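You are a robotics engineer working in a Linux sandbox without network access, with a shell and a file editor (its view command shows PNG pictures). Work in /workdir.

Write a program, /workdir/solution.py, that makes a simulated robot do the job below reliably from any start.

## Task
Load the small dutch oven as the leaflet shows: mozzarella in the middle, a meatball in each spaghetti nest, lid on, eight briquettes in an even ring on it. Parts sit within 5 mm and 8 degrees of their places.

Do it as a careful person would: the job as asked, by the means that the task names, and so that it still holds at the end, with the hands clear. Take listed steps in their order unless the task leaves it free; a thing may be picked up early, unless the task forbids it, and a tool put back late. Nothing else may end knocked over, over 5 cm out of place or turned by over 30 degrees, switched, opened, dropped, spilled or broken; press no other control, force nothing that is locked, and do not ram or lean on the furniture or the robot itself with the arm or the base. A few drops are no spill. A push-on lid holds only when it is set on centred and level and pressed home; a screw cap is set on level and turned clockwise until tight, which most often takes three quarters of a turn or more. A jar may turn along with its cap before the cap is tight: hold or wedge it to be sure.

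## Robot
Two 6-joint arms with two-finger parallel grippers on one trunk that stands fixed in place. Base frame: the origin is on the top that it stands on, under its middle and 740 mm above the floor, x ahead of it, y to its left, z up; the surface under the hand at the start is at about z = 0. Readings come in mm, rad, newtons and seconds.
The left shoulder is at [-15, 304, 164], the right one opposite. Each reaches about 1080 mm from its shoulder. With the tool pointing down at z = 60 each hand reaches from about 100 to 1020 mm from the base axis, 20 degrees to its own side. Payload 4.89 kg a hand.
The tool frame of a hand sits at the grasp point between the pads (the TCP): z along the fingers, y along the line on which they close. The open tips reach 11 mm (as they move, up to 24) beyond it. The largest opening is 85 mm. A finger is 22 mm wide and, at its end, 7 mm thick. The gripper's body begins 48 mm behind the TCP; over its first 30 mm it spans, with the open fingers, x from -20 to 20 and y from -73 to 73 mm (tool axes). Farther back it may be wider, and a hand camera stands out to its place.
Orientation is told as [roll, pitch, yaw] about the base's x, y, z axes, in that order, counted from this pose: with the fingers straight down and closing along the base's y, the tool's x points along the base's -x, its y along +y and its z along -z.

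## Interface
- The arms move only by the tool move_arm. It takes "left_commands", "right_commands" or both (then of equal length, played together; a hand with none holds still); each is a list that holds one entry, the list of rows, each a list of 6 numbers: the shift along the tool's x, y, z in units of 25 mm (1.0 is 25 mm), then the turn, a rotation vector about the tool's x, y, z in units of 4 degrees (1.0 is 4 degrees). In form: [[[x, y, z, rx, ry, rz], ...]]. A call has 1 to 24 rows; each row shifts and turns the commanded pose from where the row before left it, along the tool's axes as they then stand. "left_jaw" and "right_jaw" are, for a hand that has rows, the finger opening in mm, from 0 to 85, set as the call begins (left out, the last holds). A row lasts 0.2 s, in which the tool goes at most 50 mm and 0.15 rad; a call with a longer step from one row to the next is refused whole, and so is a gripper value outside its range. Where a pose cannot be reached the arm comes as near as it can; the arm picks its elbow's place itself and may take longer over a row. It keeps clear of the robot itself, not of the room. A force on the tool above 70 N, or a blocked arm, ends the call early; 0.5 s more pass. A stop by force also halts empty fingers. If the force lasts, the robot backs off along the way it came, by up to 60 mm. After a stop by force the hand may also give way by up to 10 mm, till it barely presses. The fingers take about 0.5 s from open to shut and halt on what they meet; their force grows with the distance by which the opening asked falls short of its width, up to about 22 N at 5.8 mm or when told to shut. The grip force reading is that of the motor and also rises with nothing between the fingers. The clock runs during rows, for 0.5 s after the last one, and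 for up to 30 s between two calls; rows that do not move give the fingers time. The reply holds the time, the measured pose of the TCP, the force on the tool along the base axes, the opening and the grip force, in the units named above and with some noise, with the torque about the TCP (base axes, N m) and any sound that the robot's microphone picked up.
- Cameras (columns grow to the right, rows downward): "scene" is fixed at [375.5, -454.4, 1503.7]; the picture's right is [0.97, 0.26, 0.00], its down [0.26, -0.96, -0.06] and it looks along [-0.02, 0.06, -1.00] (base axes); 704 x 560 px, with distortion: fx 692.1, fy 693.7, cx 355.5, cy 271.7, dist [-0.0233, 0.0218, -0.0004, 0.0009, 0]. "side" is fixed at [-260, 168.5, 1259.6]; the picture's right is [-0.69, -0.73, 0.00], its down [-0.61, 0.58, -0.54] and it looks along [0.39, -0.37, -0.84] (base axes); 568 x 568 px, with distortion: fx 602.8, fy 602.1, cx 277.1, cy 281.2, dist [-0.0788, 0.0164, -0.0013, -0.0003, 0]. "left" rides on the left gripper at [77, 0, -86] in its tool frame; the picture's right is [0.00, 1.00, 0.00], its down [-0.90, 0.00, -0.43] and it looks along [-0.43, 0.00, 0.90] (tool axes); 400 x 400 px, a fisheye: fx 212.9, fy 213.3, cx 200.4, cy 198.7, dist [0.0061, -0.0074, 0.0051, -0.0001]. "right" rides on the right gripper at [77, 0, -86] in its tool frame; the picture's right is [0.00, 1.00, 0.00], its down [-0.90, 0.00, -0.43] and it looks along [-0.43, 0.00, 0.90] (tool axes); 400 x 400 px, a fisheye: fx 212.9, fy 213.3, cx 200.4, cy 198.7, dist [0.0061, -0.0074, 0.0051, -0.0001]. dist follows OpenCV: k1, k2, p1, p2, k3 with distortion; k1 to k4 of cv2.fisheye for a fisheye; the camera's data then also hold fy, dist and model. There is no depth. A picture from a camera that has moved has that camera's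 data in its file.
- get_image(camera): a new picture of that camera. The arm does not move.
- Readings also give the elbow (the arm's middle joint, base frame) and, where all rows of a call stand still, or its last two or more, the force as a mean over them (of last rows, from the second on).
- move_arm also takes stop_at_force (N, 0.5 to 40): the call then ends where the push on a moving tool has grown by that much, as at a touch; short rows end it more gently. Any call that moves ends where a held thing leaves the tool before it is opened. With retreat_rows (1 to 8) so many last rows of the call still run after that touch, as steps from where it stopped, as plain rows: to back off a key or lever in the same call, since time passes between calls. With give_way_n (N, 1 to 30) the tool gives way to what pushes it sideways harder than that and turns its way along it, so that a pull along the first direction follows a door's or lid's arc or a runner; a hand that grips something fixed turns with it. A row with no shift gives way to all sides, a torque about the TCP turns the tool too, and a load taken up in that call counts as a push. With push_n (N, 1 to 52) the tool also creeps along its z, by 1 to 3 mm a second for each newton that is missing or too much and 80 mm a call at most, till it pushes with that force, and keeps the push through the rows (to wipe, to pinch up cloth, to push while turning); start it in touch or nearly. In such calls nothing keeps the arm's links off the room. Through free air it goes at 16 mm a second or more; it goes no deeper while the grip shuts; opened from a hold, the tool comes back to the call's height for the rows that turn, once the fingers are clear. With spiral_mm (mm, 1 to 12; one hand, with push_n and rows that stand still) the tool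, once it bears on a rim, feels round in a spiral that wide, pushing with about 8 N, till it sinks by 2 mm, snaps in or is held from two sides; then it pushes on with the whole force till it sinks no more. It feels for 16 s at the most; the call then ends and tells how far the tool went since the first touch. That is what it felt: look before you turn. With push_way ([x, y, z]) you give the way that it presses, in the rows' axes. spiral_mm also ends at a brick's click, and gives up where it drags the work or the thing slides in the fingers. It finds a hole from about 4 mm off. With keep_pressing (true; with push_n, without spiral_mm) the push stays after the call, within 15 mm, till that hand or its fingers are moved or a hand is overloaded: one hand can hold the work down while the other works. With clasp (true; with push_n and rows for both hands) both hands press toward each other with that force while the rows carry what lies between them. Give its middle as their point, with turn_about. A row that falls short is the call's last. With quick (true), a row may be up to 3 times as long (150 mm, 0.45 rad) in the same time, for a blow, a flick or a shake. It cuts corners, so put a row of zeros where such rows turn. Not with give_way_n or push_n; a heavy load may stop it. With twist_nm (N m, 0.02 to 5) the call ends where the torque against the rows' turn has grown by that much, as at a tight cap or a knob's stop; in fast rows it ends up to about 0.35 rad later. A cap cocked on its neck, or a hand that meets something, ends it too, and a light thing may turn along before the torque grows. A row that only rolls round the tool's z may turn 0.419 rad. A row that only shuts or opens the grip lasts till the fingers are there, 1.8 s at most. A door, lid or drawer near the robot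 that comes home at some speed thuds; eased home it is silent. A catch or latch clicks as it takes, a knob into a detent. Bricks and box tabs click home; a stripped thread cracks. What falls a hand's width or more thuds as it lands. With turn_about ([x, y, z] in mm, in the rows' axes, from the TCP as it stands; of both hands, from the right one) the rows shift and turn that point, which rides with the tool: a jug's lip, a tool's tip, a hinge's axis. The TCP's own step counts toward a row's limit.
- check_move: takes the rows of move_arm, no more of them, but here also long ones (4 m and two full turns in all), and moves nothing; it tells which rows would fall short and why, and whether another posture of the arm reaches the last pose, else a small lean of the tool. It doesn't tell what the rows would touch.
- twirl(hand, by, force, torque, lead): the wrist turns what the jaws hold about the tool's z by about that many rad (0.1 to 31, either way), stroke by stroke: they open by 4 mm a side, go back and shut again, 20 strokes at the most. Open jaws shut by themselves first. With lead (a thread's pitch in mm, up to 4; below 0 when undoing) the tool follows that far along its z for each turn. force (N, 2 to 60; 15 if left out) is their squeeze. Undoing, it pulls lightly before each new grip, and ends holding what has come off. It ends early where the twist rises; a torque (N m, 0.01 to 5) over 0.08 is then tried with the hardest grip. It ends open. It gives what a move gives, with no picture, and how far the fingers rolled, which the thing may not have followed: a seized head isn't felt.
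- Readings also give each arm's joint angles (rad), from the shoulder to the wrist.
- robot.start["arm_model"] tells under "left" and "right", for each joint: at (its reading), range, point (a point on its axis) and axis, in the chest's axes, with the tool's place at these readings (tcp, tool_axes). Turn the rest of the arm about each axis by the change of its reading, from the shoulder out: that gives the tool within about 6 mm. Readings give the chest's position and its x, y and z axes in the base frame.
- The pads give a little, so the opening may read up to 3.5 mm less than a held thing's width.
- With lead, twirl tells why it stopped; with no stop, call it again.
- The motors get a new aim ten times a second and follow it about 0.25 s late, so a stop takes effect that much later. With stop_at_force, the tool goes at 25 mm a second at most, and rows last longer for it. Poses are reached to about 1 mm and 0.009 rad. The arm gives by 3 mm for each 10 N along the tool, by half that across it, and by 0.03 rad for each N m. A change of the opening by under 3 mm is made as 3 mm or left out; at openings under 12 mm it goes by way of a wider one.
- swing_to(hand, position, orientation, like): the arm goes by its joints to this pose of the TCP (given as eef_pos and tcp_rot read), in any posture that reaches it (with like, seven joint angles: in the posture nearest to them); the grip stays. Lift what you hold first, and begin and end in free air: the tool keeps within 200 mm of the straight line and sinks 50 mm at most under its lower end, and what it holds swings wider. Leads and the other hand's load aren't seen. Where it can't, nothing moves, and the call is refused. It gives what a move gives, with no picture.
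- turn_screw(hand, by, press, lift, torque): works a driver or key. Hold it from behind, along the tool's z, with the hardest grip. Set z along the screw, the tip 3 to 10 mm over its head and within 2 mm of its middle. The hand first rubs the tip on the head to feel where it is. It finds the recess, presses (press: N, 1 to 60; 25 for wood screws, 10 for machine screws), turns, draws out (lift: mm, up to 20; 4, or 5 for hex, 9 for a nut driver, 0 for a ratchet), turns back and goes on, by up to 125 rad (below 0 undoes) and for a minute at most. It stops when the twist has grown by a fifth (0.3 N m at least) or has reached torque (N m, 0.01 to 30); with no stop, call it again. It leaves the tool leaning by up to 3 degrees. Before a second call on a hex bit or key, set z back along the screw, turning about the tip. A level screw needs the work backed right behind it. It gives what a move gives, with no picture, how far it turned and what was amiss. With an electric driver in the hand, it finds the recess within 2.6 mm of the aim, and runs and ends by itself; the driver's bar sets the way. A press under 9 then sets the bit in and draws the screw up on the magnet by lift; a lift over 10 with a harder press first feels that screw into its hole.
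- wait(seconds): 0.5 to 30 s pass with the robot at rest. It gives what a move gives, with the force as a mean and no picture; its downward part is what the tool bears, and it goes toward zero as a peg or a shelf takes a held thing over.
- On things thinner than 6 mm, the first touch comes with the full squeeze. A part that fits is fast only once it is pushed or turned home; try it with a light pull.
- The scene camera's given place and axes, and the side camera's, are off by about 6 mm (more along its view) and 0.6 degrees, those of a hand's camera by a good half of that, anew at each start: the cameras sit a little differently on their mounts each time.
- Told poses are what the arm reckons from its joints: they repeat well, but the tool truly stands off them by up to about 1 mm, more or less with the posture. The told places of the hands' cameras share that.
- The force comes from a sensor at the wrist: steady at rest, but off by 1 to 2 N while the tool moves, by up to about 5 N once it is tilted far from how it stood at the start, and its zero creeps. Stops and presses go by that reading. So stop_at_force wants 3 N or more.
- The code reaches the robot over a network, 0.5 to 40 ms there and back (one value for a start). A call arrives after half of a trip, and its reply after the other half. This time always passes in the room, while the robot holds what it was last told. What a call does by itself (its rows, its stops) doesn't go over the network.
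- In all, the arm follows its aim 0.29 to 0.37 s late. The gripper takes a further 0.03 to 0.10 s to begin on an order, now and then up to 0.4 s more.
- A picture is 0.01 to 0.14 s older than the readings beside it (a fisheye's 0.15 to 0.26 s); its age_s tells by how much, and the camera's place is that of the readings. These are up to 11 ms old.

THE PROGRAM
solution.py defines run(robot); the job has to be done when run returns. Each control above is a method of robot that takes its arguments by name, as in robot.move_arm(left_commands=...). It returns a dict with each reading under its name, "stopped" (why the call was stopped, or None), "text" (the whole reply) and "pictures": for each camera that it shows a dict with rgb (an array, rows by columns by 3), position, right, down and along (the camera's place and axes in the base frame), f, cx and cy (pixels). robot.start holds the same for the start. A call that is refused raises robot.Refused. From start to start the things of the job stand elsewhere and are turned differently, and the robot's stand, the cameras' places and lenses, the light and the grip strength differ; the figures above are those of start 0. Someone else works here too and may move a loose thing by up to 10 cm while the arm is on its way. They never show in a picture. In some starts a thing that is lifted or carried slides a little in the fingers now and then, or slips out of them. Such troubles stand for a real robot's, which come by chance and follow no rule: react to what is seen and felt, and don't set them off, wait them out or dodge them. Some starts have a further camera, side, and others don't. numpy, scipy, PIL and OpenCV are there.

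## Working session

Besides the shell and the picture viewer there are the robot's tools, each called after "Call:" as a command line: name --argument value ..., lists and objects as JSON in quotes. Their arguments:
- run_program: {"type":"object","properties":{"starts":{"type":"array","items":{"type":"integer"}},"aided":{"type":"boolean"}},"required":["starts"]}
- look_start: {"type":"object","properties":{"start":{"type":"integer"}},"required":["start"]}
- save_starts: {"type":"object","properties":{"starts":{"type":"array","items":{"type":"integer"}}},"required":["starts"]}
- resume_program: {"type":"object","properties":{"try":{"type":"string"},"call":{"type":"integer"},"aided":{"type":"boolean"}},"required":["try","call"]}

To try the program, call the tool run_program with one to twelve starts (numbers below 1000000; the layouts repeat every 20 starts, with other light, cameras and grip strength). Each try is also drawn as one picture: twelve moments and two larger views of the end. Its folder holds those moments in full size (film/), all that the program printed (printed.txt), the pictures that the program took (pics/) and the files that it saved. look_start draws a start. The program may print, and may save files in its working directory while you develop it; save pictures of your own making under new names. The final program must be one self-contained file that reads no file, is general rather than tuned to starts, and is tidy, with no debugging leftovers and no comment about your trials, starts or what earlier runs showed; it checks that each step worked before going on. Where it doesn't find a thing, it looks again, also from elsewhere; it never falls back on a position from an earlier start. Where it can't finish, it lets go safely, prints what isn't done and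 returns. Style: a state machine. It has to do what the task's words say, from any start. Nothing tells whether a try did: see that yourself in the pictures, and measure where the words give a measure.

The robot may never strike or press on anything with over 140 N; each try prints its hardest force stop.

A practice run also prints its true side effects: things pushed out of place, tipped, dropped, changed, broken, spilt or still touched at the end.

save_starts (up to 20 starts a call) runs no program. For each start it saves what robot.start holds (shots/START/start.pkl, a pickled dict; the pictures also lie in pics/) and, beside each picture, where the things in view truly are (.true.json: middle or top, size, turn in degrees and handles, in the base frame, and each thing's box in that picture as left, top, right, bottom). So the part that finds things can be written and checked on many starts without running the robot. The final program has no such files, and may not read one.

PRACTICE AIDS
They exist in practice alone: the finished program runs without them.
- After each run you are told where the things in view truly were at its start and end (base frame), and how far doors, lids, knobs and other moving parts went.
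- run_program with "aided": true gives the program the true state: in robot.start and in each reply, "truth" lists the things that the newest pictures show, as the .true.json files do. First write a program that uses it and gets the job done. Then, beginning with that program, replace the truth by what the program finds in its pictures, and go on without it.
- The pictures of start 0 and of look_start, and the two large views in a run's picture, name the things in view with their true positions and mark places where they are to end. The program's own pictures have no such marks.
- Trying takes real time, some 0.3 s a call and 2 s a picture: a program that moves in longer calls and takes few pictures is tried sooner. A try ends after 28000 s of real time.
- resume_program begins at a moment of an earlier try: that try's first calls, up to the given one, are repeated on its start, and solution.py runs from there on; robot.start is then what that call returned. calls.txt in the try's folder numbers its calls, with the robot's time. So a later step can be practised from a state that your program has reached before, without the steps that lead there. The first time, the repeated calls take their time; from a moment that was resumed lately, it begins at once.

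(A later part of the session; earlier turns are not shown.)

```bash
cd /workdir/dev; cat p_room.py p_move.py
```

```text
# ---------------------------------------------------------------- what is known of the room

POLE = np.array([[-10 - 0.2 * z, 0, z + 70, 55] for z in range(0, 700, 50)] + [[35, 0, 70, 48]], float)


def corner_gap(outside, above):
    """Gap to a body, from how far a point lies beside it and above it."""
    return np.hypot(np.maximum(outside, 0), np.maximum(above, 0)) + np.minimum(np.maximum(outside, above), 0)


def wall_gap(balls, centre, foot, top):
    """Gap to a thin round wall whose section runs from foot to top, both (radius, z)."""
    section, run = np.stack([apart(balls, centre), balls[..., 2] - centre[2]], -1) - foot, np.subtract(top, foot)
    return length(section - np.clip(section @ run / (run @ run), 0, 1)[..., None] * run) - 2.5


@dataclass
class Room:
    oven: Spot = None
    leaflet: Spot = None
    things: list = field(default_factory=list)
    ground: list = field(default_factory=list)  # [x, y, radius] of the patches where the kit was seen

    def gap(self, balls, taken=None):
        """Smallest gap, for each pose, from balls to the room; they may touch what is to be taken."""
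        place, ears = self.oven.place, self.oven.yaw + math.pi / 2
        gaps = [balls[..., 2], wall_gap(balls, place, (85, 0), (RIM_RADIUS - 2.5, RIM_Z - 2.5))]
        gaps += [length(balls[..., :3] - place - heading(ears + turn * DEG) * (EAR_REACH - 12) - UP * (EAR_Z - 6)) - 13
                 for turn in (-7, 7, 173, 187)]
        posts = [(place, SAUCE_RADIUS, SAUCE_Z)]
        for thing in self.things:
            if thing.kind is LID:
                gaps.append(wall_gap(balls, thing.place, (102, 3), (LID_RADIUS - 1.5, LID_EDGE - 2)))
                posts.append((thing.place, 100, thing.place[2] + LID_FACE))
                posts += [(thing.place + heading(thing.yaw) * shift, 8, thing.place[2] + LID_TOP)
                          for shift in (-18, -6, 6, 18) if thing is not taken]
            elif thing is not taken:
                posts.append((thing.place, thing.kind.radius, thing.place[2] + thing.kind.height))
        gaps += [corner_gap(apart(balls, place) - radius, balls[..., 2] - top) for place, radius, top in posts]
        if self.leaflet:
            left, _, face = page_axes(self.leaflet.yaw)
            offset = balls[..., :3] - self.leaflet.place
            beside = np.hypot(np.maximum(abs(offset @ left) - PAGE_WIDTH / 2 - 20, 0), np.maximum(offset @ face - 8, 0))
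            gaps.append(corner_gap(beside, offset[..., 2] - PAGE_HEIGHT * math.cos(PAGE_LEAN) - 25))
            gaps.append(PAGE_HEIGHT * math.sin(PAGE_LEAN) + 70 - offset[..., 0])
        return np.minimum((np.min(gaps, 0) - balls[..., 3]).min(1), gap_between(balls, POLE[None]))

    def beyond(self, balls):
        """How far balls lie outside the ground on which the kit was seen."""
        patches = np.array(self.ground)
        return (apart(balls[:, :, None], patches) - patches[:, 2]).min(2)

    def overhang(self, balls):
        """How far low balls reach out over unknown ground."""
        reach = np.minimum(self.beyond(balls), 3 * (170 - balls[..., 2]) + 2 * balls[..., 3]) + balls[..., 3]
        return np.maximum(reach, 0).max(1)

    def unknown_gap(self, balls):
        """Gap to what may stand on unknown ground: the farther out, the higher it may be."""
        flank = (balls[..., 2] - 2.5 * (self.beyond(balls) - 110)) / 2.7
        return (np.maximum(flank, balls[..., 2] - 280) - balls[..., 3]).min(1)

    def free(self, balls, taken):
        return np.minimum(self.gap(balls, taken), self.unknown_gap(balls))

    def lid(self):
        return next((thing for thing in self.things if thing.kind is LID), None)

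    def covered(self):
        return self.lid() is not None and self.lid().place[2] > RIM_Z / 2

    def on_oven(self, spot):
        return apart(spot.place, self.oven.place) < RIM_RADIUS

    def stand(self, kind, place, yaw=0.0):
        """The spot of a small part that stands on whatever there is at a place."""
        z, brim, lid = TRAY_Z, 0.0, self.lid()
        if lid and apart(place, lid.place) < LID_RADIUS:
            z, brim = lid.place[2] + LID_FACE, lid.place[2] + LID_FACE + 7
        elif kind is MEATBALL and (nest := self.nearest(NEST, place, 12)):
            z, brim = nest.place[2] + NEST_FLOOR, nest.place[2] + NEST.height
        elif apart(place, self.oven.place) < RIM_RADIUS:
            z = SAUCE_Z
        return Spot(at_height(place, z), yaw, kind, brim)

    def nearest(self, kind, place, reach):
        near = [thing for thing in self.things if thing.kind is kind and apart(thing.place, place) < reach]
        return min(near, key=lambda thing: apart(thing.place, place), default=None)

    def add(self, thing):
        self.things.append(thing)
        self.ground.append([*thing.place[:2], thing.kind.radius + 12])

    def shows(self, view, thing):
        """Whether a view has a good sight of where a thing stands."""
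        rim = thing.middle + AROUND[::10] * thing.kind.radius
        share = (view.place[2] - RIM_Z) / (view.place[2] - thing.middle[2])
        through = apart(view.place + (rim - view.place) * share, self.oven.place) < RIM_RADIUS
        hidden = thing.place[2] < RIM_Z / 2 and (through.any() if self.covered() or not self.on_oven(thing) else not through.all())
        steep = apart(view.place, thing.place) < 0.7 * (view.place[2] - thing.middle[2])
        return steep and not hidden and view.sample(view.clear, rim[None])[1].mean() > 0.8

    def hides(self, eye, point):
        """Whether the leaflet, whose drawings look like parts, lies on a line of sight."""
        left, upward, face = page_axes(self.leaflet.yaw)
        before, behind = (eye - self.leaflet.place) @ face, (point - self.leaflet.place) @ face
        hit = eye + (point - eye) * before / (before - behind + 1e-9) - self.leaflet.place
        return before * behind < 0 and abs(hit @ left) < PAGE_WIDTH / 2 + 15 and hit @ upward < PAGE_HEIGHT + 25


# ---------------------------------------------------------------- moving an arm

class Snag(Exception):
    """A step didn't go as it should."""


LEANS = np.array([0, 7, -7, 14, -14, 21, -21, 28, -28, 35, 42, 49]) * DEG
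WAY_UP = (0, 15, 35, 60, 85, 115)
HOVER = 35.0             # a hand stops this far above a place, to look and then to feel its way down
SIGHT_ANGLE = 13 * DEG   # between the tool's z and the line of sight to what is looked at
STROKE = 4.5             # of the jaws on a soft thing: short, but more than the least they can make
LIGHT_GRIP = 0.75        # newtons


class Arm:
    """One arm: weighs poses, finds ways between them, moves and takes pictures."""

    def __init__(self, robot, side, room):
        self.robot, self.side, self.room = robot, side, room
        start = robot.start
        shoulder = np.array(start["arm_model"][side]["point"][0]) @ np.array(start["chest axes"])
        self.chain = Chain(shoulder + start["chest position"])
        self.other = None    # the other arm
        self.mount = None    # the camera's correction, once it is measured
        self.load = None     # the kind of thing that is in the hand
        self.looks = []      # what it has looked at since its last grip, and at which yaw
        self.dice = np.random.default_rng(0)
        self.read(start)
        self.rest = self.pose

    def read(self, reply):
        self.axes = Rotation.from_euler("xyz", reply[self.side + "_tcp_rot"]).as_matrix() @ TOOL_DOWN
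        self.pose = np.r_[reply[self.side + "_eef_pos"], math.atan2(-self.axes[0, 1], self.axes[1, 1]),
                          math.atan2(self.axes[2, 0], -self.axes[2, 2])]
        self.opening = float(np.clip(reply[self.side + "_gripper_width"], 0, 85))
        self.squeeze = reply[self.side + "_grasp_force"]
        self.force = np.array(reply[self.side + "_contact_force"])

    # ------------------------------------------------------------ planning

    def gaps(self, poses, opening, load, other_pose):
        """For each pose the arm's ease, its links' gap to the room, and the balls of the hand and of its load."""
        tool = hand_balls(opening)
        links, hand, ease = self.chain.posture(poses, tool, load_balls(load))
        hand, carried = hand[:, :len(tool)], hand[:, len(tool):]
        other = np.concatenate(self.other.chain.posture(other_pose[None], hand_balls(85)[:10], load_balls(None))[:2], 1)
        between = gap_between(np.concatenate([links, hand[:, :10], carried], 1), other) - 20
        return np.minimum(ease, between), self.room.gap(links[:, 3:]) - 6, hand, carried

    def swivel_range(self):
        """The swivels that the shoulder's drum, which sticks out sideways, can get to past the oven."""
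        swivels = np.arange(-160, 161) * DEG
        drum = self.chain.shoulder + DRUM_OFFSET * heading(swivels + self.chain.sign * math.pi / 2)
        free = self.room.gap(np.c_[drum, np.full(len(drum), DRUM_RADIUS)][:, None]) > 6
        stretches, _ = ndimage.label(free)
        own = stretches == stretches[np.argmin(abs(swivels - self.chain.to_polar(self.pose)[0]) + 9 * ~free)]
        return swivels[own].min(), swivels[own].max()

    def cost(self, poses, opening, heights=(0,), taken=None, load=None):
        """How awkward each pose is, and the way up from it; infinite if it can't be had."""
        flat = poses.reshape(-1, 5)
        swivel, (least, most) = self.chain.to_polar(flat)[:, 0], self.swivel_range()
        cost = np.where((swivel < least) | (swivel > most), np.inf, 0.0)
        for height in heights:
            open_ = np.isfinite(cost)
            if open_.any():
                ease, links, hand, _ = self.gaps(raised(flat[open_], height), opening, load, self.other.rest)
                gap = self.room.free(hand, taken)
                tight = np.exp(-np.maximum([ease / 20, links / 12, gap / 3], -1)).T @ [2, 3, 3]
                worse = np.where(np.min([ease, links, gap + 2], 0) < 0, np.inf, tight + self.room.overhang(hand) / 120)
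                cost[open_] = np.maximum(cost[open_], worse)
        return cost.reshape(poses.shape[:-1])

    def travel(self, poses):
        """A small cost for the turn of the wrist that it takes to get to each pose."""
        return abs(self.chain.to_polar(poses)[..., 3] - self.chain.to_polar(self.pose)[3]) / 8

    def steps(self, begin, end, stride):
        """Poses, a row apart, on the way between two that is straight in polar terms."""
        begin, end = self.chain.to_polar(begin), self.chain.to_polar(end)
        change = np.diff(self.chain.from_polar(np.linspace(begin, end, 21)), axis=0) * 20
        rows = max(length(change[:, :3]).max() / stride, length(change[:, 3:]).max() / 0.125,
                   abs(end[0] - begin[0]) / 0.09)
        pace = np.r_[0.5, np.ones(max(math.ceil(rows) - 1, 0)), 0.5]
        return self.chain.from_polar(begin + (end - begin) * (np.cumsum(pace) / pace.sum())[:, None])

    def detours(self, goal, count):
        """The corners of ways to a pose, shortest first: up, across and down at several levels,
        then a number of ways across through poses that are drawn at random."""
        levels = sorted({max(level, min(self.pose[2], goal[2])) for level in (0, 90, 130, 170, 210, 260, 330, 420)})
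        ends = np.array([[raised(pose, max(level - pose[2], 0)) for pose in (self.pose, goal)] for level in levels])
        yield from ([self.pose, *pair, goal] for pair in ends)
        least, most = self.swivel_range()
        ends = self.chain.to_polar(ends[self.dice.integers(len(ends), size=count)])
        drawn = self.dice.uniform([least, 250, 200, -2.8, -0.3], [most, 700, 620, 2.8, 0.8], (count, 2, 5))
        vias = np.choose(self.dice.integers(3, size=drawn.shape), [ends[:, :1], ends[:, 1:], drawn])
        ways = np.concatenate([ends[:, :1], vias, ends[:, 1:]], 1)
        lengths = length(np.diff(ways, axis=1) * [500, 1, 1, 150, 150]).sum(1) + ways[:, 0, 2] + ways[:, -1, 2]
        yield from ([self.pose, *self.chain.from_polar(way), goal] for way in ways[np.argsort(lengths)])

    def routes(self, goal, taken, count):
        """The rows' poses of the ways to a pose that clear the room. They keep a wider margin
        away from their ends, and may lead out of a tight place but not further into it."""
        for corners in self.detours(goal, count):
            path = np.concatenate([self.pose[None]] + [self.steps(begin, end, 30 if self.load else 42) for begin, end
                                                       in zip(corners, corners[1:]) if length(end - begin) > 1e-6])
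            aside = np.min([apart(path, end) + 150 * length(wrap(path[:, 3:] - end[3:])) for end in (self.pose, goal)], 0)
            ease, links, *balls = self.gaps(path, self.opening, self.load, self.other.pose)
            slack = np.array([ease, links, self.room.free(np.concatenate(balls, 1), taken) - np.minimum(aside - 3, 15)])
            if np.all(slack >= np.minimum(np.maximum.accumulate(slack, 1), 0) - 1):
                yield path

    # ------------------------------------------------------------ moving

    def rows(self, poses):
        """Rows for move_arm that lead through poses from the measured one."""
        places, axes = np.vstack([self.pose[:3], poses[:, :3]]), np.concatenate([self.axes[None], tool_axes(poses)])
        shifts = np.einsum("nij,ni->nj", axes[:-1], np.diff(places, axis=0))
        turns = Rotation.from_matrix(np.einsum("nij,nik->njk", axes[:-1], axes[1:])).as_rotvec()
        return np.c_[shifts / 25, turns / (4 * DEG)].tolist()

    def send(self, rows, **options):
        """Plays rows. True if they ended at a touch that was asked for."""
        for first in range(0, len(rows), 24):
            reply = self.robot.move_arm(**{self.side + "_commands": [rows[first:first + 24]]}, **options)
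            self.read(reply)
            stopped = reply["stopped"] or ""
            if "left the tool" in stopped:
                self.load = None
            if "as was asked" in stopped:
                return True
            if stopped or "out of reach" in reply["text"]:
                raise Snag(stopped or "the arm fell short of a pose")
        return False

    def reachable(self, path):
        sparse = path[np.unique(np.linspace(0, len(path) - 1, 24).round().astype(int))]
        try:
            return "short" not in self.robot.check_move(**{self.side + "_commands": [self.rows(sparse)]})["text"]
        except self.robot.Refused:
            return True

    def go(self, poses, costs, hover=0.0, taken=None):
        """Goes to, or hovers over, the best of the poses to which there is a way; gives its index."""
        poses, costs = poses.reshape(-1, 5), (costs + self.travel(poses)).ravel()
        best = np.argsort(costs)[:min(8, np.isfinite(costs).sum())]
        for index, count in [(index, 0) for index in best] + [(index, 400) for index in best[:3]]:
            for path in islice(self.routes(raised(poses[index], hover), taken, count), 12 if count else 2):
                if self.reachable(np.vstack([path, poses[index]])):
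                    self.send(self.rows(np.vstack([path[1:], path[-1], path[-1]])))
                    return index
        raise Snag("there is no free way for the " + self.side + " arm")

    def slide(self, pose, stride, touch=None):
        """Goes straight to a near pose. True if it ended early at a touch of that many newtons."""
        change = np.r_[pose[:3] - self.pose[:3], wrap(pose[3:] - self.pose[3:])]
        count = max(math.ceil(length(change[:3]) / stride), math.ceil(length(change[3:]) / 0.03), 1)
        poses = self.pose + change * np.minimum(np.arange(1, count + 2) / count, 1)[:, None]
        return self.send(self.rows(poses), **({"stop_at_force": touch} if touch else {}))

    def rise(self, height):
        self.slide(raised(self.pose, height), 10)

    def clear_off(self):
        """Rises clear of small parts, and of the oven's rim if that is near."""
        near = apart(self.pose, self.room.oven.place) < RIM_RADIUS + 70
        height = max(min(HOVER + 10, 250 - self.pose[2]), (RIM_Z + 55) * near - self.pose[2])
        if height > 0:
            self.rise(height)

    def jaws(self, opening):
        self.read(self.robot.move_arm(**{self.side + "_commands": [[[0.0] * 6] * 4], self.side + "_jaw": float(opening)}))

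    def mean_squeeze(self):
        forces = []
        for _ in range(3):
            self.read(self.robot.wait(seconds=0.5))
            forces.append(self.squeeze)
        return np.mean(forces)

    def holds(self, grip):
        return (self.squeeze > 3 or self.mean_squeeze() > 0.3) and abs(self.opening - grip.width) < 5

    def shut_on(self, grip):
        """Shuts the jaws; true if they hold the thing. On a soft one they shut in short strokes,
        each a little further than the last, till the pads just bear."""
        if not grip.soft:
            self.jaws(grip.shut)
            return self.holds(grip)
        asked = grip.shut
        while asked > grip.width - 5:
            if abs(self.opening - asked - STROKE) > 3:
                self.jaws(asked + STROKE)
            self.jaws(asked)
            force = self.mean_squeeze()
            if force > LIGHT_GRIP:
                return True
            asked -= 0.05 if force > 0.3 else 0.2
        return False

    def park(self):
        if length(self.pose[:3] - self.rest[:3]) > 15:
            self.choose_rest()
            self.go(self.rest, np.zeros(()))

    def choose_rest(self):
        """A high pose, swung as far to the arm's own side as the oven lets it."""
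        least, most = self.swivel_range()
        swivel = np.clip(-60 * DEG * self.chain.sign, least + 8 * DEG, most - 8 * DEG)
        self.rest = self.chain.from_polar(np.array([swivel, 340, 510, 0, 0]))

    # ------------------------------------------------------------ looking

    def view(self):
        picture = self.robot.get_image(camera=self.side)["pictures"][self.side]
        return View(picture, self.opening, np.zeros(6) if self.mount is None else self.mount)

    def lookouts(self, point, distance):
        """Poses that show a point from about a distance, with their costs. Nearly above it is best,
        and a side from which it has just been seen is avoided."""
        yaws, slants, farther = np.meshgrid(ANY_TURN, np.array([0, -13, 12, -26, 24, 36, 48]) * DEG, [1, 1.2, 1.5])
        poses = np.zeros((*yaws.shape, 5))
        poses[..., 3], poses[..., 4] = yaws, SIGHT_ANGLE + slants
        sight = distance * farther[..., None] * [-math.sin(SIGHT_ANGLE), 0, math.cos(SIGHT_ANGLE)]
        poses[..., :3] = point - np.einsum("...ij,...j->...i", tool_axes(poses), CAMERA_IN_TOOL + sight)
        costs = self.cost(poses, self.opening, load=self.load) + (slants / (14 * DEG)) ** 2 + 6 * (farther - 1)
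        for seen, yaw in self.looks:
            costs += (apart(seen, point) < 30) * 3 * np.exp(-(wrap(yaws - yaw) / (60 * DEG)) ** 2)
        return poses, costs

    def look_at(self, point, distance):
        self.go(*self.lookouts(point, distance))
        self.looks.append((point, self.pose[3]))
        return self.view()

    def best_grip(self, thing, goal):
        """The best grip for a thing: the cost of its poses, with the best way to put it on the goal."""
        options = []
        for rank, grip in enumerate(thing.kind.grips):
            takes, puts = (grip_poses(spot, grip, grip.turns, LEANS) for spot in (thing, goal))
            cost = self.cost(takes, grip.opened, WAY_UP, thing, thing.kind) + (LEANS / thing.kind.lean) ** 2 + rank
            useful = np.isfinite(cost).any(0)
            cost[:, useful] += self.cost(puts[:, useful], grip.released, WAY_UP, thing, thing.kind).min(0)
            options.append((cost, takes, grip))
        return min(options, key=lambda option: option[0].min())

    def sweeps(self, nest, grip):
        """Pairs of poses, a quarter turn apart, that hold a nest by its middle, with their costs."""
        poses = np.zeros((len(ANY_TURN), 3, 7, 5))
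        poses[..., 3] = np.array(ANY_TURN)[:, None, None]
        poses[..., 4] = (np.array([[45], [55], [65]]) - np.linspace(0, 90, 7)) * DEG
        poses[..., :3] = nest.middle + 1.5 * UP - tool_axes(poses)[..., 2] * (tip_reach(grip.width) - 3)
        ends = poses[:, :, ::6]
        return ends.reshape(-1, 2, 5), np.maximum(self.cost(ends, grip.opened, WAY_UP, nest).max(2),
                                                  self.cost(poses, grip.released, (10, 30), nest).max(2)).ravel()

    def best_drag(self, lid, goal):
        """The best way to pull the lid towards the leaflet by its rim: a cost that includes
        the grip afterwards, the pose of the shut fingers inside the rim, and the shift."""
        options, home = [(np.inf, None, None)], lid.place
        others = replace(self.room, things=[thing for thing in self.room.things if thing is not lid])
        rim = np.c_[AROUND[::3] * (LID_RADIUS - 8), np.full(len(AROUND[::3]), 8)]
        for way in ANY_TURN:
            poses = np.zeros((5, 4, 5))
            poses[..., 3], poses[..., 4] = way + np.arange(-60, 61, 30)[:, None] * DEG, np.array([0, 14, 25, 35]) * DEG
            poses[..., :3] = home + heading(way) * (LID_RINGS[0].radius - 21) - tool_axes(poses)[..., 2] * tip_reach(0)
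            poses[..., 2] += LID_FACE + 3 + 11 * np.sin(poses[..., 4])
            cost = self.cost(poses, 0, WAY_UP) + (poses[..., 4] / (35 * DEG)) ** 2
            for shift in heading(way) * np.arange(35, 180, 35)[:, None]:
                lid.place = home + shift
                lifted = rim + np.c_[lid.place + UP * np.array([[24], [60], [95]]), np.zeros(3)][:, None]
                if (np.isinf(cost).all() or others.gap(lifted).min() < 10
                        or apart(lid.place, self.chain.shoulder) < LID_RADIUS + 90
                        or apart(lid.place, others.leaflet.place) > apart(home, others.leaflet.place)):
                    break
                cost = np.maximum(cost, self.cost(poses + np.r_[shift, 0, 0], 0, WAY_UP))
                options.append((cost.min() / 3 + length(shift) / 150 + self.best_grip(lid, goal)[0].min(),
                                poses[np.unravel_index(cost.argmin(), cost.shape)], shift))
            lid.place = home
        return min(options, key=lambda option: option[0])
```

```bash
cd /workdir/dev; cat p_job.py
```

```text
# ---------------------------------------------------------------- the job

class State(Enum):
    SURVEY = auto()    # find the oven and the leaflet
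    MEASURE = auto()   # measure the oven's place and turn, and the mount of the hand's camera
    INSPECT = auto()   # look at the oven and take up the first step that isn't done
    SEARCH = auto()    # look round for the thing that the step needs
    APPROACH = auto()  # choose the thing and the arm, and look closely
    DRAG = auto()      # pull the lid to where its handle can be taken
    TURN = auto()      # roll a nest that lies upside down back on to its foot
    PICK = auto()
    PLACE = auto()
    RECOVER = auto()   # get clear after a snag
    FINISH = auto()
    END = auto()


PLAN = ([(MOZZARELLA, 0, 0)]
        + [(kind, NEST_RING, turn * DEG) for kind in (NEST, MEATBALL) for turn in (0, 120, 240)]
        + [(LID, 0, 90 * DEG)]
        + [(BRIQUETTE, BRIQUETTE_RING, turn * DEG) for turn in (225, 180, 270, 135, 315, 90, 0, 45)])
LID_STEP = 7
MOST_TRIES, MOST_SNAGS, MOST_STATES = 9, 30, 400
TIGHT, LOOSE = (3.0, 6 * DEG), (4.5, 7.5 * DEG)  # how far off a part may seem, at first and later
AWKWARD = 5                                      # the cost of a grip above which the lid is dragged first


class Job:
    def __init__(self, robot):
        self.robot, self.room = robot, Room()
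        self.arm, other = (Arm(robot, side, self.room) for side in ("right", "left"))
        self.arm.other, other.other = other, self.arm
        self.done = set()        # the steps of the plan that were seen to be done
        self.tries = Counter()
        self.snags = 0
        self.step = None
        self.goal = None         # where the thing of the present step is to go
        self.sure = False        # whether the oven has been measured since the last grip
        self.thing = None
        self.close_view = None
        self.mottling = Mottling()
        self.lost_oven = False
        self.turn_known_at = None  # where the oven stood when its turn was measured
        self.held = None         # the grip and the lean, while the thing is in the hand
        self.vacated = []        # spots from which things were taken
        self.troubles = []       # arms and places at which a grip has failed
        self.hints = []          # places at which a thing was lost

    def run(self):
        state, count = State.SURVEY, 0
        while state is not State.END:
            count += 1
            if count > MOST_STATES or self.snags > MOST_SNAGS:
                state = State.FINISH
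            try:
                state = getattr(self, state.name.lower())()
            except (Snag, self.robot.Refused) as snag:
                print(f"{state.name.lower()}: {snag}")
                self.snags += 1
                state = {State.SURVEY: State.FINISH, State.FINISH: State.END}.get(state, State.RECOVER)

    # ------------------------------------------------------------ states

    def survey(self):
        room, arms = self.room, (self.arm, self.arm.other)
        pictures = self.robot.start["pictures"]
        hands = [View(pictures[arm.side], arm.opening) for arm in arms]
        for _ in range(4):
            place = find_oven(hands + [View(pictures[name]) for name in ("scene", "side") if name in pictures])
            if place is not None:
                hands.sort(key=lambda view: apart(view.place, place))
                room.leaflet = find_leaflet(hands[0], place) or find_leaflet(hands[1], place)
            if room.leaflet:
                break
            for arm in arms:
                arm.rise(70)
            hands, pictures = [arm.view() for arm in arms], self.robot.get_image(camera="scene")["pictures"]
        else:
            raise Snag("the oven and the leaflet don't show")
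        fit = fit_rings(hands[:1], OVEN_RINGS, place)
        room.oven = Spot(fit[0] if fit else place)
        room.ground = [[*room.oven.place[:2], 130]] + [[*arm.chain.shoulder[:2], 150] for arm in arms]
        for arm in arms:
            arm.choose_rest()
        return State.MEASURE

    def measure(self):
        room, views = self.room, []
        if not self.held:
            self.use(self.arm_to_see(room.oven.place + UP * RIM_Z, 190))
        arm, self.sure = self.arm, False
        calibrate = arm.mount is None
        for distance, aside in ((340, 0), (190, 0), (250, 70), (250, -70)) if calibrate else ((300, 0), (215, 0)):
            views.append(arm.look_at(room.oven.place + [0, aside, (self.level() + RIM_Z) / 2], distance))
            fit = self.fit_oven(views, room.oven.place, calibrate)
            if fit is None and self.spot_oven(views[-1]):
                return State.INSPECT
            if fit is None:
                raise Snag("the oven isn't where it was")
            self.move_oven(fit[0], room.oven.yaw)
        if self.turn_known_at is None or apart(self.turn_known_at, fit[0]) > 4:
            self.move_oven(fit[0], room.oven.yaw + self.oven_turn(views))
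            self.turn_known_at = fit[0]
        self.sure, self.lost_oven = True, False
        if calibrate:
            arm.mount = fit[2]
            for view in views:
                self.scan(view, room.oven.place, 480, renew=False)
        return State.PLACE if self.held else State.INSPECT

    def inspect(self):
        room = self.room
        self.use(self.arm_to_see(room.oven.place + UP * RIM_Z, 190))
        if self.arm.mount is None or (self.lost_oven and not self.lid_astray()):
            return State.MEASURE
        view = self.arm.look_at(room.oven.place + UP * self.level(), 215)
        if self.lid_astray():
            if not any(self.see_lid(view, place) for place in [room.lid().place, *spot_lids(view, room.lid().place, 130)]):
                room.things.remove(room.lid())
                raise Snag("the lid isn't on the oven")
        elif fit := self.sight_oven(view):
            self.move_oven(fit[0], room.oven.yaw)
        else:
            return State.MEASURE
        self.scan(view, room.oven.place, RIM_RADIUS)
        checked = {LID_STEP, None}
        while (step := self.open_step()) not in checked and self.tries[step]:
            checked.add(step)
            goal = self.goal_of(step)
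            self.scan(self.arm.look_at(goal.middle, 175), goal.place, 45)
        return self.take_up(step)

    def search(self):
        room, kind, visited = self.room, self.goal.kind, []
        kin = [thing.place for thing in room.things if thing.kind in FOOD and kind in FOOD and not room.on_oven(thing)]
        round_oven = [room.oven.place + [x, y, 0] for y in (250, -250, 0, 480, -480) for x in (-120, 120)]
        for distance in (330, 230):
            for point in self.hints[::-1] + kin + round_oven:
                if any(apart(point, place) < 90 and distance == far for place, far in visited):
                    continue
                visited.append((point, distance))
                try:
                    self.arm = self.arm_to_see(at_height(point, 0), distance)
                    self.arm.other.park()
                    self.scan(self.arm.look_at(at_height(point, 0), distance), point, distance)
                except Snag as snag:
                    print(f"search: {snag}")
                if self.spares():
                    return State.APPROACH
        print(f"No {kind.name} is to be found.")
        return State.FINISH

    def approach(self):
        room = self.room
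        if not self.spares():
            return State.SEARCH
        arm, thing = self.choose(self.spares())
        self.use(arm)
        if arm.mount is None:
            return State.MEASURE
        self.close_view = arm.look_at(thing.middle, 230 if thing.kind is LID else 180)
        self.scan(self.close_view, thing.place, 130)
        self.thing = room.nearest(thing.kind, thing.place, 15)
        if self.thing is None:
            self.hints.append(thing.place)
            return State.APPROACH
        for other in room.things:
            if (other.kind is thing.kind is BRIQUETTE and not room.on_oven(other)
                    and apart(other.place, thing.place) < 80 and room.shows(self.close_view, other)):
                self.mottling.learn(self.close_view, other)
        if self.thing.overturned and room.on_oven(self.thing):
            self.goal = self.free_spot(NEST)
        elif self.thing.overturned:
            return State.TURN
        elif thing.kind is LID and not room.covered() and arm.best_grip(self.thing, self.goal)[0].min() > AWKWARD:
            return State.DRAG
        return State.PICK

    def drag(self):
        arm, lid = self.arm, self.thing
        cost, pose, shift = arm.best_drag(lid, self.goal)
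        if cost >= arm.best_grip(lid, self.goal)[0].min():
            return State.PICK
        arm.jaws(0)
        arm.go(pose, np.zeros(()), HOVER)
        if arm.slide(pose, 5, touch=6):
            raise Snag("the fingers met something on their way to the lid's rim")
        slack = shift / length(shift) * 6
        arm.slide(pose + np.r_[shift + slack, 0, 0], 8)
        lid.place = lid.place + shift
        arm.slide(pose + np.r_[shift, 0, 0], 4)
        arm.clear_off()
        arm.jaws(85)
        return State.APPROACH

    def turn(self):
        arm, nest, grip = self.arm, self.thing, NEST.grips[0]
        self.tries[self.step] += 1
        self.troubles.append((arm, nest.place))
        sweeps, costs = arm.sweeps(nest, grip)
        arm.jaws(grip.opened)
        first, last = sweeps[arm.go(sweeps[:, 0], costs, HOVER, nest)]
        on_edge = NEST.radius - NEST.height / 2
        for before, after in ((0, on_edge), (on_edge, 0)):
            if arm.slide(raised(first, before), 2.5, touch=6):
                raise Snag("the fingers met something on their way to the nest")
            if not arm.shut_on(grip):
                raise Snag("the fingers missed the nest")
            arm.slide(raised(first, 30), 5)
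            arm.slide(raised(last, 30), 5)
            arm.slide(raised(last, after - 1), 1.5, touch=4)
            arm.jaws(grip.released)
        self.let_go(grip.opened)
        return State.APPROACH

    def pick(self):
        arm, thing = self.arm, self.thing
        self.tries[self.step] += 1
        self.troubles.append((arm, thing.place))
        cost, takes, grip = arm.best_grip(thing, self.goal)
        arm.jaws(grip.opened)
        turn, lean = np.unravel_index(arm.go(takes, cost, HOVER, thing), cost.shape)
        self.confirm(thing, arm.view())
        pose = grip_poses(thing, grip, grip.turns, LEANS)[turn, lean]
        if arm.slide(raised(pose, 22), 5, touch=5) or arm.slide(pose, 2.5, touch=5):
            raise Snag(f"the fingers met something on their way to the {thing.kind.name}")
        if not arm.shut_on(grip):
            raise Snag(f"the fingers missed the {thing.kind.name}")
        self.troubles.pop()
        self.room.things.remove(thing)
        if not self.room.on_oven(thing):
            self.vacated.append(replace(thing))
        self.held, self.sure, arm.load, arm.looks = (grip, LEANS[lean]), False, thing.kind, []
        arm.rise(HOVER)
        return State.PLACE

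    def place(self):
        arm, goal, (grip, lean) = self.arm, self.goal, self.held
        hover = max(RIM_Z + 25 - goal.place[2], 50) if self.room.on_oven(goal) else HOVER
        puts = grip_poses(goal, grip, grip.turns, np.array([lean]))[:, 0]
        pose = puts[arm.go(puts, arm.cost(puts, grip.released, WAY_UP, load=goal.kind), hover)]
        view = arm.view()
        if not arm.holds(grip):
            raise Snag(f"the {goal.kind.name} is no longer in the hand")
        if self.room.on_oven(goal):
            if goal.kind is LID:
                lid = fit_lid([view], goal.place + UP * hover)
                if self.tries[self.step] < 4 and not (lid and apart(lid.place, goal.place) < 5.5 and lid.tilt < 5 * DEG):
                    raise Snag("the lid has shifted in the fingers")
            elif not (self.sure or self.sight_oven(view)):
                return State.MEASURE
        if not arm.slide(raised(pose, 12), 5, touch=6):
            arm.slide(raised(pose, -3 if goal.kind is LID else -0.5), 1, touch=9 if goal.kind is LID else 3.5)
        if arm.pose[2] - pose[2] > 12 and self.room.on_oven(goal):
            raise Snag(f"the {goal.kind.name} met something above its place")
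        self.let_go(grip.released)
        self.room.add(replace(goal))
        return State.INSPECT

    def recover(self):
        arm = self.arm
        arm.read(self.robot.wait(seconds=0.5))
        if arm.load and arm.holds(self.held[0]):
            arm.clear_off()
            self.goal = self.free_spot(arm.load)
            return State.PLACE
        lost, place = self.held, at_height(arm.pose, 0)
        if lost or arm.opening < 80:
            self.let_go(min(arm.opening + 5, 85))
        if lost:
            self.hints.append(place)
            self.scan(arm.look_at(place, 330), place, 330)
        return State.INSPECT

    def finish(self):
        arm = self.arm
        missing = Counter(kind.name for step, (kind, _, _) in enumerate(PLAN) if step not in self.done)
        print("Not done: " + ", ".join(f"{count} x {name}" for name, count in missing.items()) if missing
              else "The oven is loaded.")
        if arm.load:
            arm.slide(raised(arm.pose, -arm.pose[2]), 2.5, touch=4)
            self.let_go(self.held[0].released)
        if self.room.oven:
            arm.park()
        return State.END

    # ------------------------------------------------------------ deciding

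    def goal_of(self, step):
        (kind, radius, turn), oven = PLAN[step], self.room.oven
        if kind is LID:
            return Spot(oven.place + UP * LID_SEAT, oven.yaw + turn, LID)
        middle = (oven.place + self.room.lid().place) / 2 if kind is BRIQUETTE and self.room.covered() else oven.place
        place = middle + heading(oven.yaw + turn) * radius
        nest = kind is MEATBALL and self.room.nearest(NEST, place, 12)
        return self.room.stand(kind, nest.place if nest else place, oven.yaw + turn)

    def thing_on(self, step):
        """The thing that sits as a step wants it, if there is one."""
        goal = self.goal_of(step)
        settled = step in self.done or self.tries[step] > 2 or goal.kind in (MEATBALL, LID)
        reach, turn = LOOSE if settled else TIGHT
        thing = self.room.nearest(goal.kind, goal.place, reach)
        if (thing and abs(thing.place[2] - goal.place[2]) < 2 and thing.tilt < turn
                and not (goal.kind.period and abs(wrap(thing.yaw - goal.yaw, goal.kind.period)) > turn)):
            return thing
        return None

    def open_step(self):
        """Notes which steps are done, and gives the first that isn't."""
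        hidden = self.done & set(range(LID_STEP)) if self.room.covered() else set()
        self.done = hidden | {step for step in range(len(PLAN)) if self.thing_on(step)}
        return min(set(range(len(PLAN))) - self.done, default=None)

    def take_up(self, step):
        """Sets the goal: the step's own, or a free spot for what is in its way."""
        room, self.step = self.room, step
        if step is None or self.tries[step] >= MOST_TRIES:
            return State.FINISH
        self.goal = self.goal_of(step)
        in_the_way = [room.lid()] if room.covered() and step <= LID_STEP else [
            thing for thing in self.strays() if thing.kind is not self.goal.kind
            and apart(thing.place, self.goal.place) < thing.kind.radius + self.goal.kind.radius + 8]
        if in_the_way:
            self.goal = self.free_spot(in_the_way[0].kind)
        return State.APPROACH

    def strays(self):
        """The things in or on the oven that don't sit as they should."""
        placed = [self.thing_on(step) for step in self.done]
        return [thing for thing in self.room.things if self.room.on_oven(thing) and thing not in placed
                and not (self.room.covered() and thing.place[2] < RIM_Z / 2)]

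    def spares(self):
        """The things that could be taken to the goal; one that lies astray in the oven comes first."""
        strays = [thing for thing in self.strays() if thing.kind is self.goal.kind]
        if strays or not self.room.on_oven(self.goal):
            return sorted(strays, key=lambda thing: apart(thing.place, self.goal.place))[:1]
        return [thing for thing in self.room.things if thing.kind is self.goal.kind and not self.room.on_oven(thing)]

    def free_spot(self, kind):
        """A spot off the oven where a thing can be put down."""
        for spot in self.vacated:
            if spot.kind is kind and all(apart(spot.place, thing.place) > kind.radius + thing.kind.radius
                                         for thing in self.room.things if not self.room.on_oven(thing)):
                return replace(spot, axis=UP)
        raise Snag(f"there is no free spot for the {kind.name}")

    def effort(self, arm, thing):
        """The cost of an arm's best way to deal with a thing."""
        if thing.overturned and not self.room.on_oven(thing):
            return arm.sweeps(thing, NEST.grips[0])[1].min() + 3
        cost = arm.best_grip(thing, self.goal)[0].min()
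        if thing.kind is LID and cost > AWKWARD and not self.room.covered():
            return min(cost, arm.best_drag(thing, self.goal)[0])
        return cost

    def choose(self, things):
        """The arm and the thing that make the easiest grip."""
        options = []
        for arm in (self.arm, self.arm.other):
            for thing in sorted(things, key=lambda thing: apart(thing.place, self.goal.place)):
                cost = min(self.effort(arm, thing), 30) + 2 * (arm is not self.arm)
                cost += 3 * sum(by is arm and apart(place, thing.place) < 15 for by, place in self.troubles)
                if cost < 2.5:
                    return arm, thing
                options.append((cost, arm, thing))
        return min(options, key=lambda option: option[0])[1:]

    def arm_to_see(self, point, distance):
        for arm in (self.arm, self.arm.other):
            if np.isfinite(arm.lookouts(point, distance)[1]).any():
                return arm
        raise Snag("neither hand can look there")

    # ------------------------------------------------------------ acting

    def use(self, arm):
        self.arm = arm
        arm.other.park()

    def let_go(self, opening):
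        self.held = self.arm.load = None
        self.arm.jaws(opening)
        self.arm.clear_off()
        self.arm.jaws(85)

    # ------------------------------------------------------------ seeing

    def level(self):
        """The height of what shows from above in the middle of the oven."""
        return LID_SEAT + LID_FACE if self.room.covered() else SAUCE_Z

    def fit_oven(self, views, rough, calibrate=False):
        """Fits the oven's rim and sauce, or the lid once that is on."""
        if LID_STEP not in self.done:
            return fit_rings(views, OVEN_RINGS, at_height(rough, 0), calibrate=calibrate)
        seat = self.room.lid().place - self.room.oven.place
        fit = fit_rings(views, LID_RINGS, at_height(rough, 0) + seat, calibrate=calibrate)
        return fit and (fit[0] - seat, *fit[1:])

    def confirm(self, thing, view):
        """Refines a thing's place, and its height, with a second view."""
        if thing.kind is LID:
            seen = fit_lid([self.close_view, view], thing.place)
        elif thing.kind is BRIQUETTE and self.room.on_oven(thing):
            seen = thing
        else:
            seen = fit_part([self.close_view, view], thing)
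        if seen is None or apart(seen.place, thing.place) > (10 if seen.tilt and thing.kind is LID else 4):
            raise Snag(f"the {thing.kind.name} isn't where it was")
        floor = min((0.0, thing.place[2]), key=lambda z: abs(z - seen.place[2]))
        thing.place = at_height(seen.place, (floor + seen.place[2]) / 2) if abs(floor - seen.place[2]) < 3 else seen.place

    def sight_oven(self, view):
        """The oven's fit in a view, if it shows where it was."""
        fit = self.fit_oven([view], self.room.oven.place)
        return fit if fit and apart(fit[0], self.room.oven.place) < 3 else None

    def oven_turn(self, views):
        """How far the oven has turned: by its ears or, where the lid hides them, by the lid's handle."""
        oven, lid = self.room.oven, self.room.lid()
        if self.room.covered():
            return wrap(find_bar(views, lid.place, np.eye(3)) - lid.yaw, math.pi)
        return wrap(find_ears(views, oven.place) - oven.yaw, math.pi)

    def move_oven(self, place, yaw):
        """Notes where the oven stands; what is in it, and a goal on it, go along."""
        room, oven = self.room, self.room.oven
        turn = Rotation.from_rotvec(UP * (yaw - oven.yaw))
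        for spot in room.things + ([self.goal] if self.goal else []):
            if room.on_oven(spot):
                spot.place, spot.yaw = at_height(place, 0) + turn.apply(spot.place - oven.place), spot.yaw + yaw - oven.yaw
        oven.place, oven.yaw = at_height(place, 0), yaw
        room.ground[0][:2] = place[:2]

    def spot_oven(self, view):
        """Notes the rough place at which a view shows the oven. True if, instead, it shows the
        lid lying astray on it."""
        room, self.lost_oven = self.room, True
        lids = spot_lids(view, room.oven.place + UP * LID_SEAT, 130)
        for guess in lids if LID_STEP in self.done else [find_oven([view])]:
            if guess is not None and (fit := self.fit_oven([view], guess, self.arm.mount is None)):
                self.move_oven(fit[0], room.oven.yaw)
                return False
        return not (room.lid() or self.held) and any(self.see_lid(view, place) for place in lids)

    def lid_astray(self):
        return self.room.covered() and LID_STEP not in self.done

    def see_lid(self, view, rough):
        lid = fit_lid([view], rough)
        if lid:
            self.room.things = [thing for thing in self.room.things if thing.kind is not LID]
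            self.room.add(lid)
        return lid

    def find_parts(self, view, kind, centre, reach):
        """The parts of a kind that a view shows within reach of a place: on the table, in the oven or on its lid."""
        room, found = self.room, []
        if kind is BRIQUETTE and room.covered():
            found = [room.stand(kind, spot.place, spot.yaw)
                     for spot in self.mottling.find(view, room.lid().place + UP * LID_FACE, 88)
                     if apart(spot.place, centre) < reach]
        for level in [TRAY_Z] * (reach > RIM_RADIUS) + [SAUCE_Z] * (kind in FOOD and not room.covered()):
            for rough in spot_parts(view, kind, at_height(centre, level), reach):
                rough = room.stand(kind, rough.place, rough.yaw)
                spot = abs(rough.place[2] - level) < 15 and fit_part([view], rough)
                if (spot and not room.hides(view.place, spot.middle)
                        and all(apart(spot.place, other.place) > 1.5 * kind.radius for other in found)):
                    found.append(spot)
        return found

    def scan(self, view, centre, reach, renew=True):
        """Notes the things that a view shows within reach of a place. To renew is to trust
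        the view more than what was known."""
        room = self.room
        if not room.covered() and (renew or not room.lid()):
            lids = [place for place in spot_lids(view, at_height(centre, 0), reach)
                    if apart(place, room.oven.place) > SAUCE_RADIUS + LID_RADIUS - 10 and not room.hides(view.place, place)]
            if not any(self.see_lid(view, place) for place in lids) and (lid := room.nearest(LID, centre, reach / 2)):
                room.things.remove(lid)
        for kind in (*FOOD, BRIQUETTE):
            found = self.find_parts(view, kind, centre, reach)
            for thing in [thing for thing in room.things if thing.kind is kind]:
                again = [spot for spot in found if apart(spot.place, thing.place) < 1.5 * kind.radius]
                gone = apart(thing.place, centre) < reach - 10 and room.shows(view, thing)
                if renew and (again or gone):
                    room.things.remove(thing)
                else:
                    found = [spot for spot in found if spot not in again]
            for spot in found:
                room.add(spot)


def run(robot):
    Job(robot).run()
```

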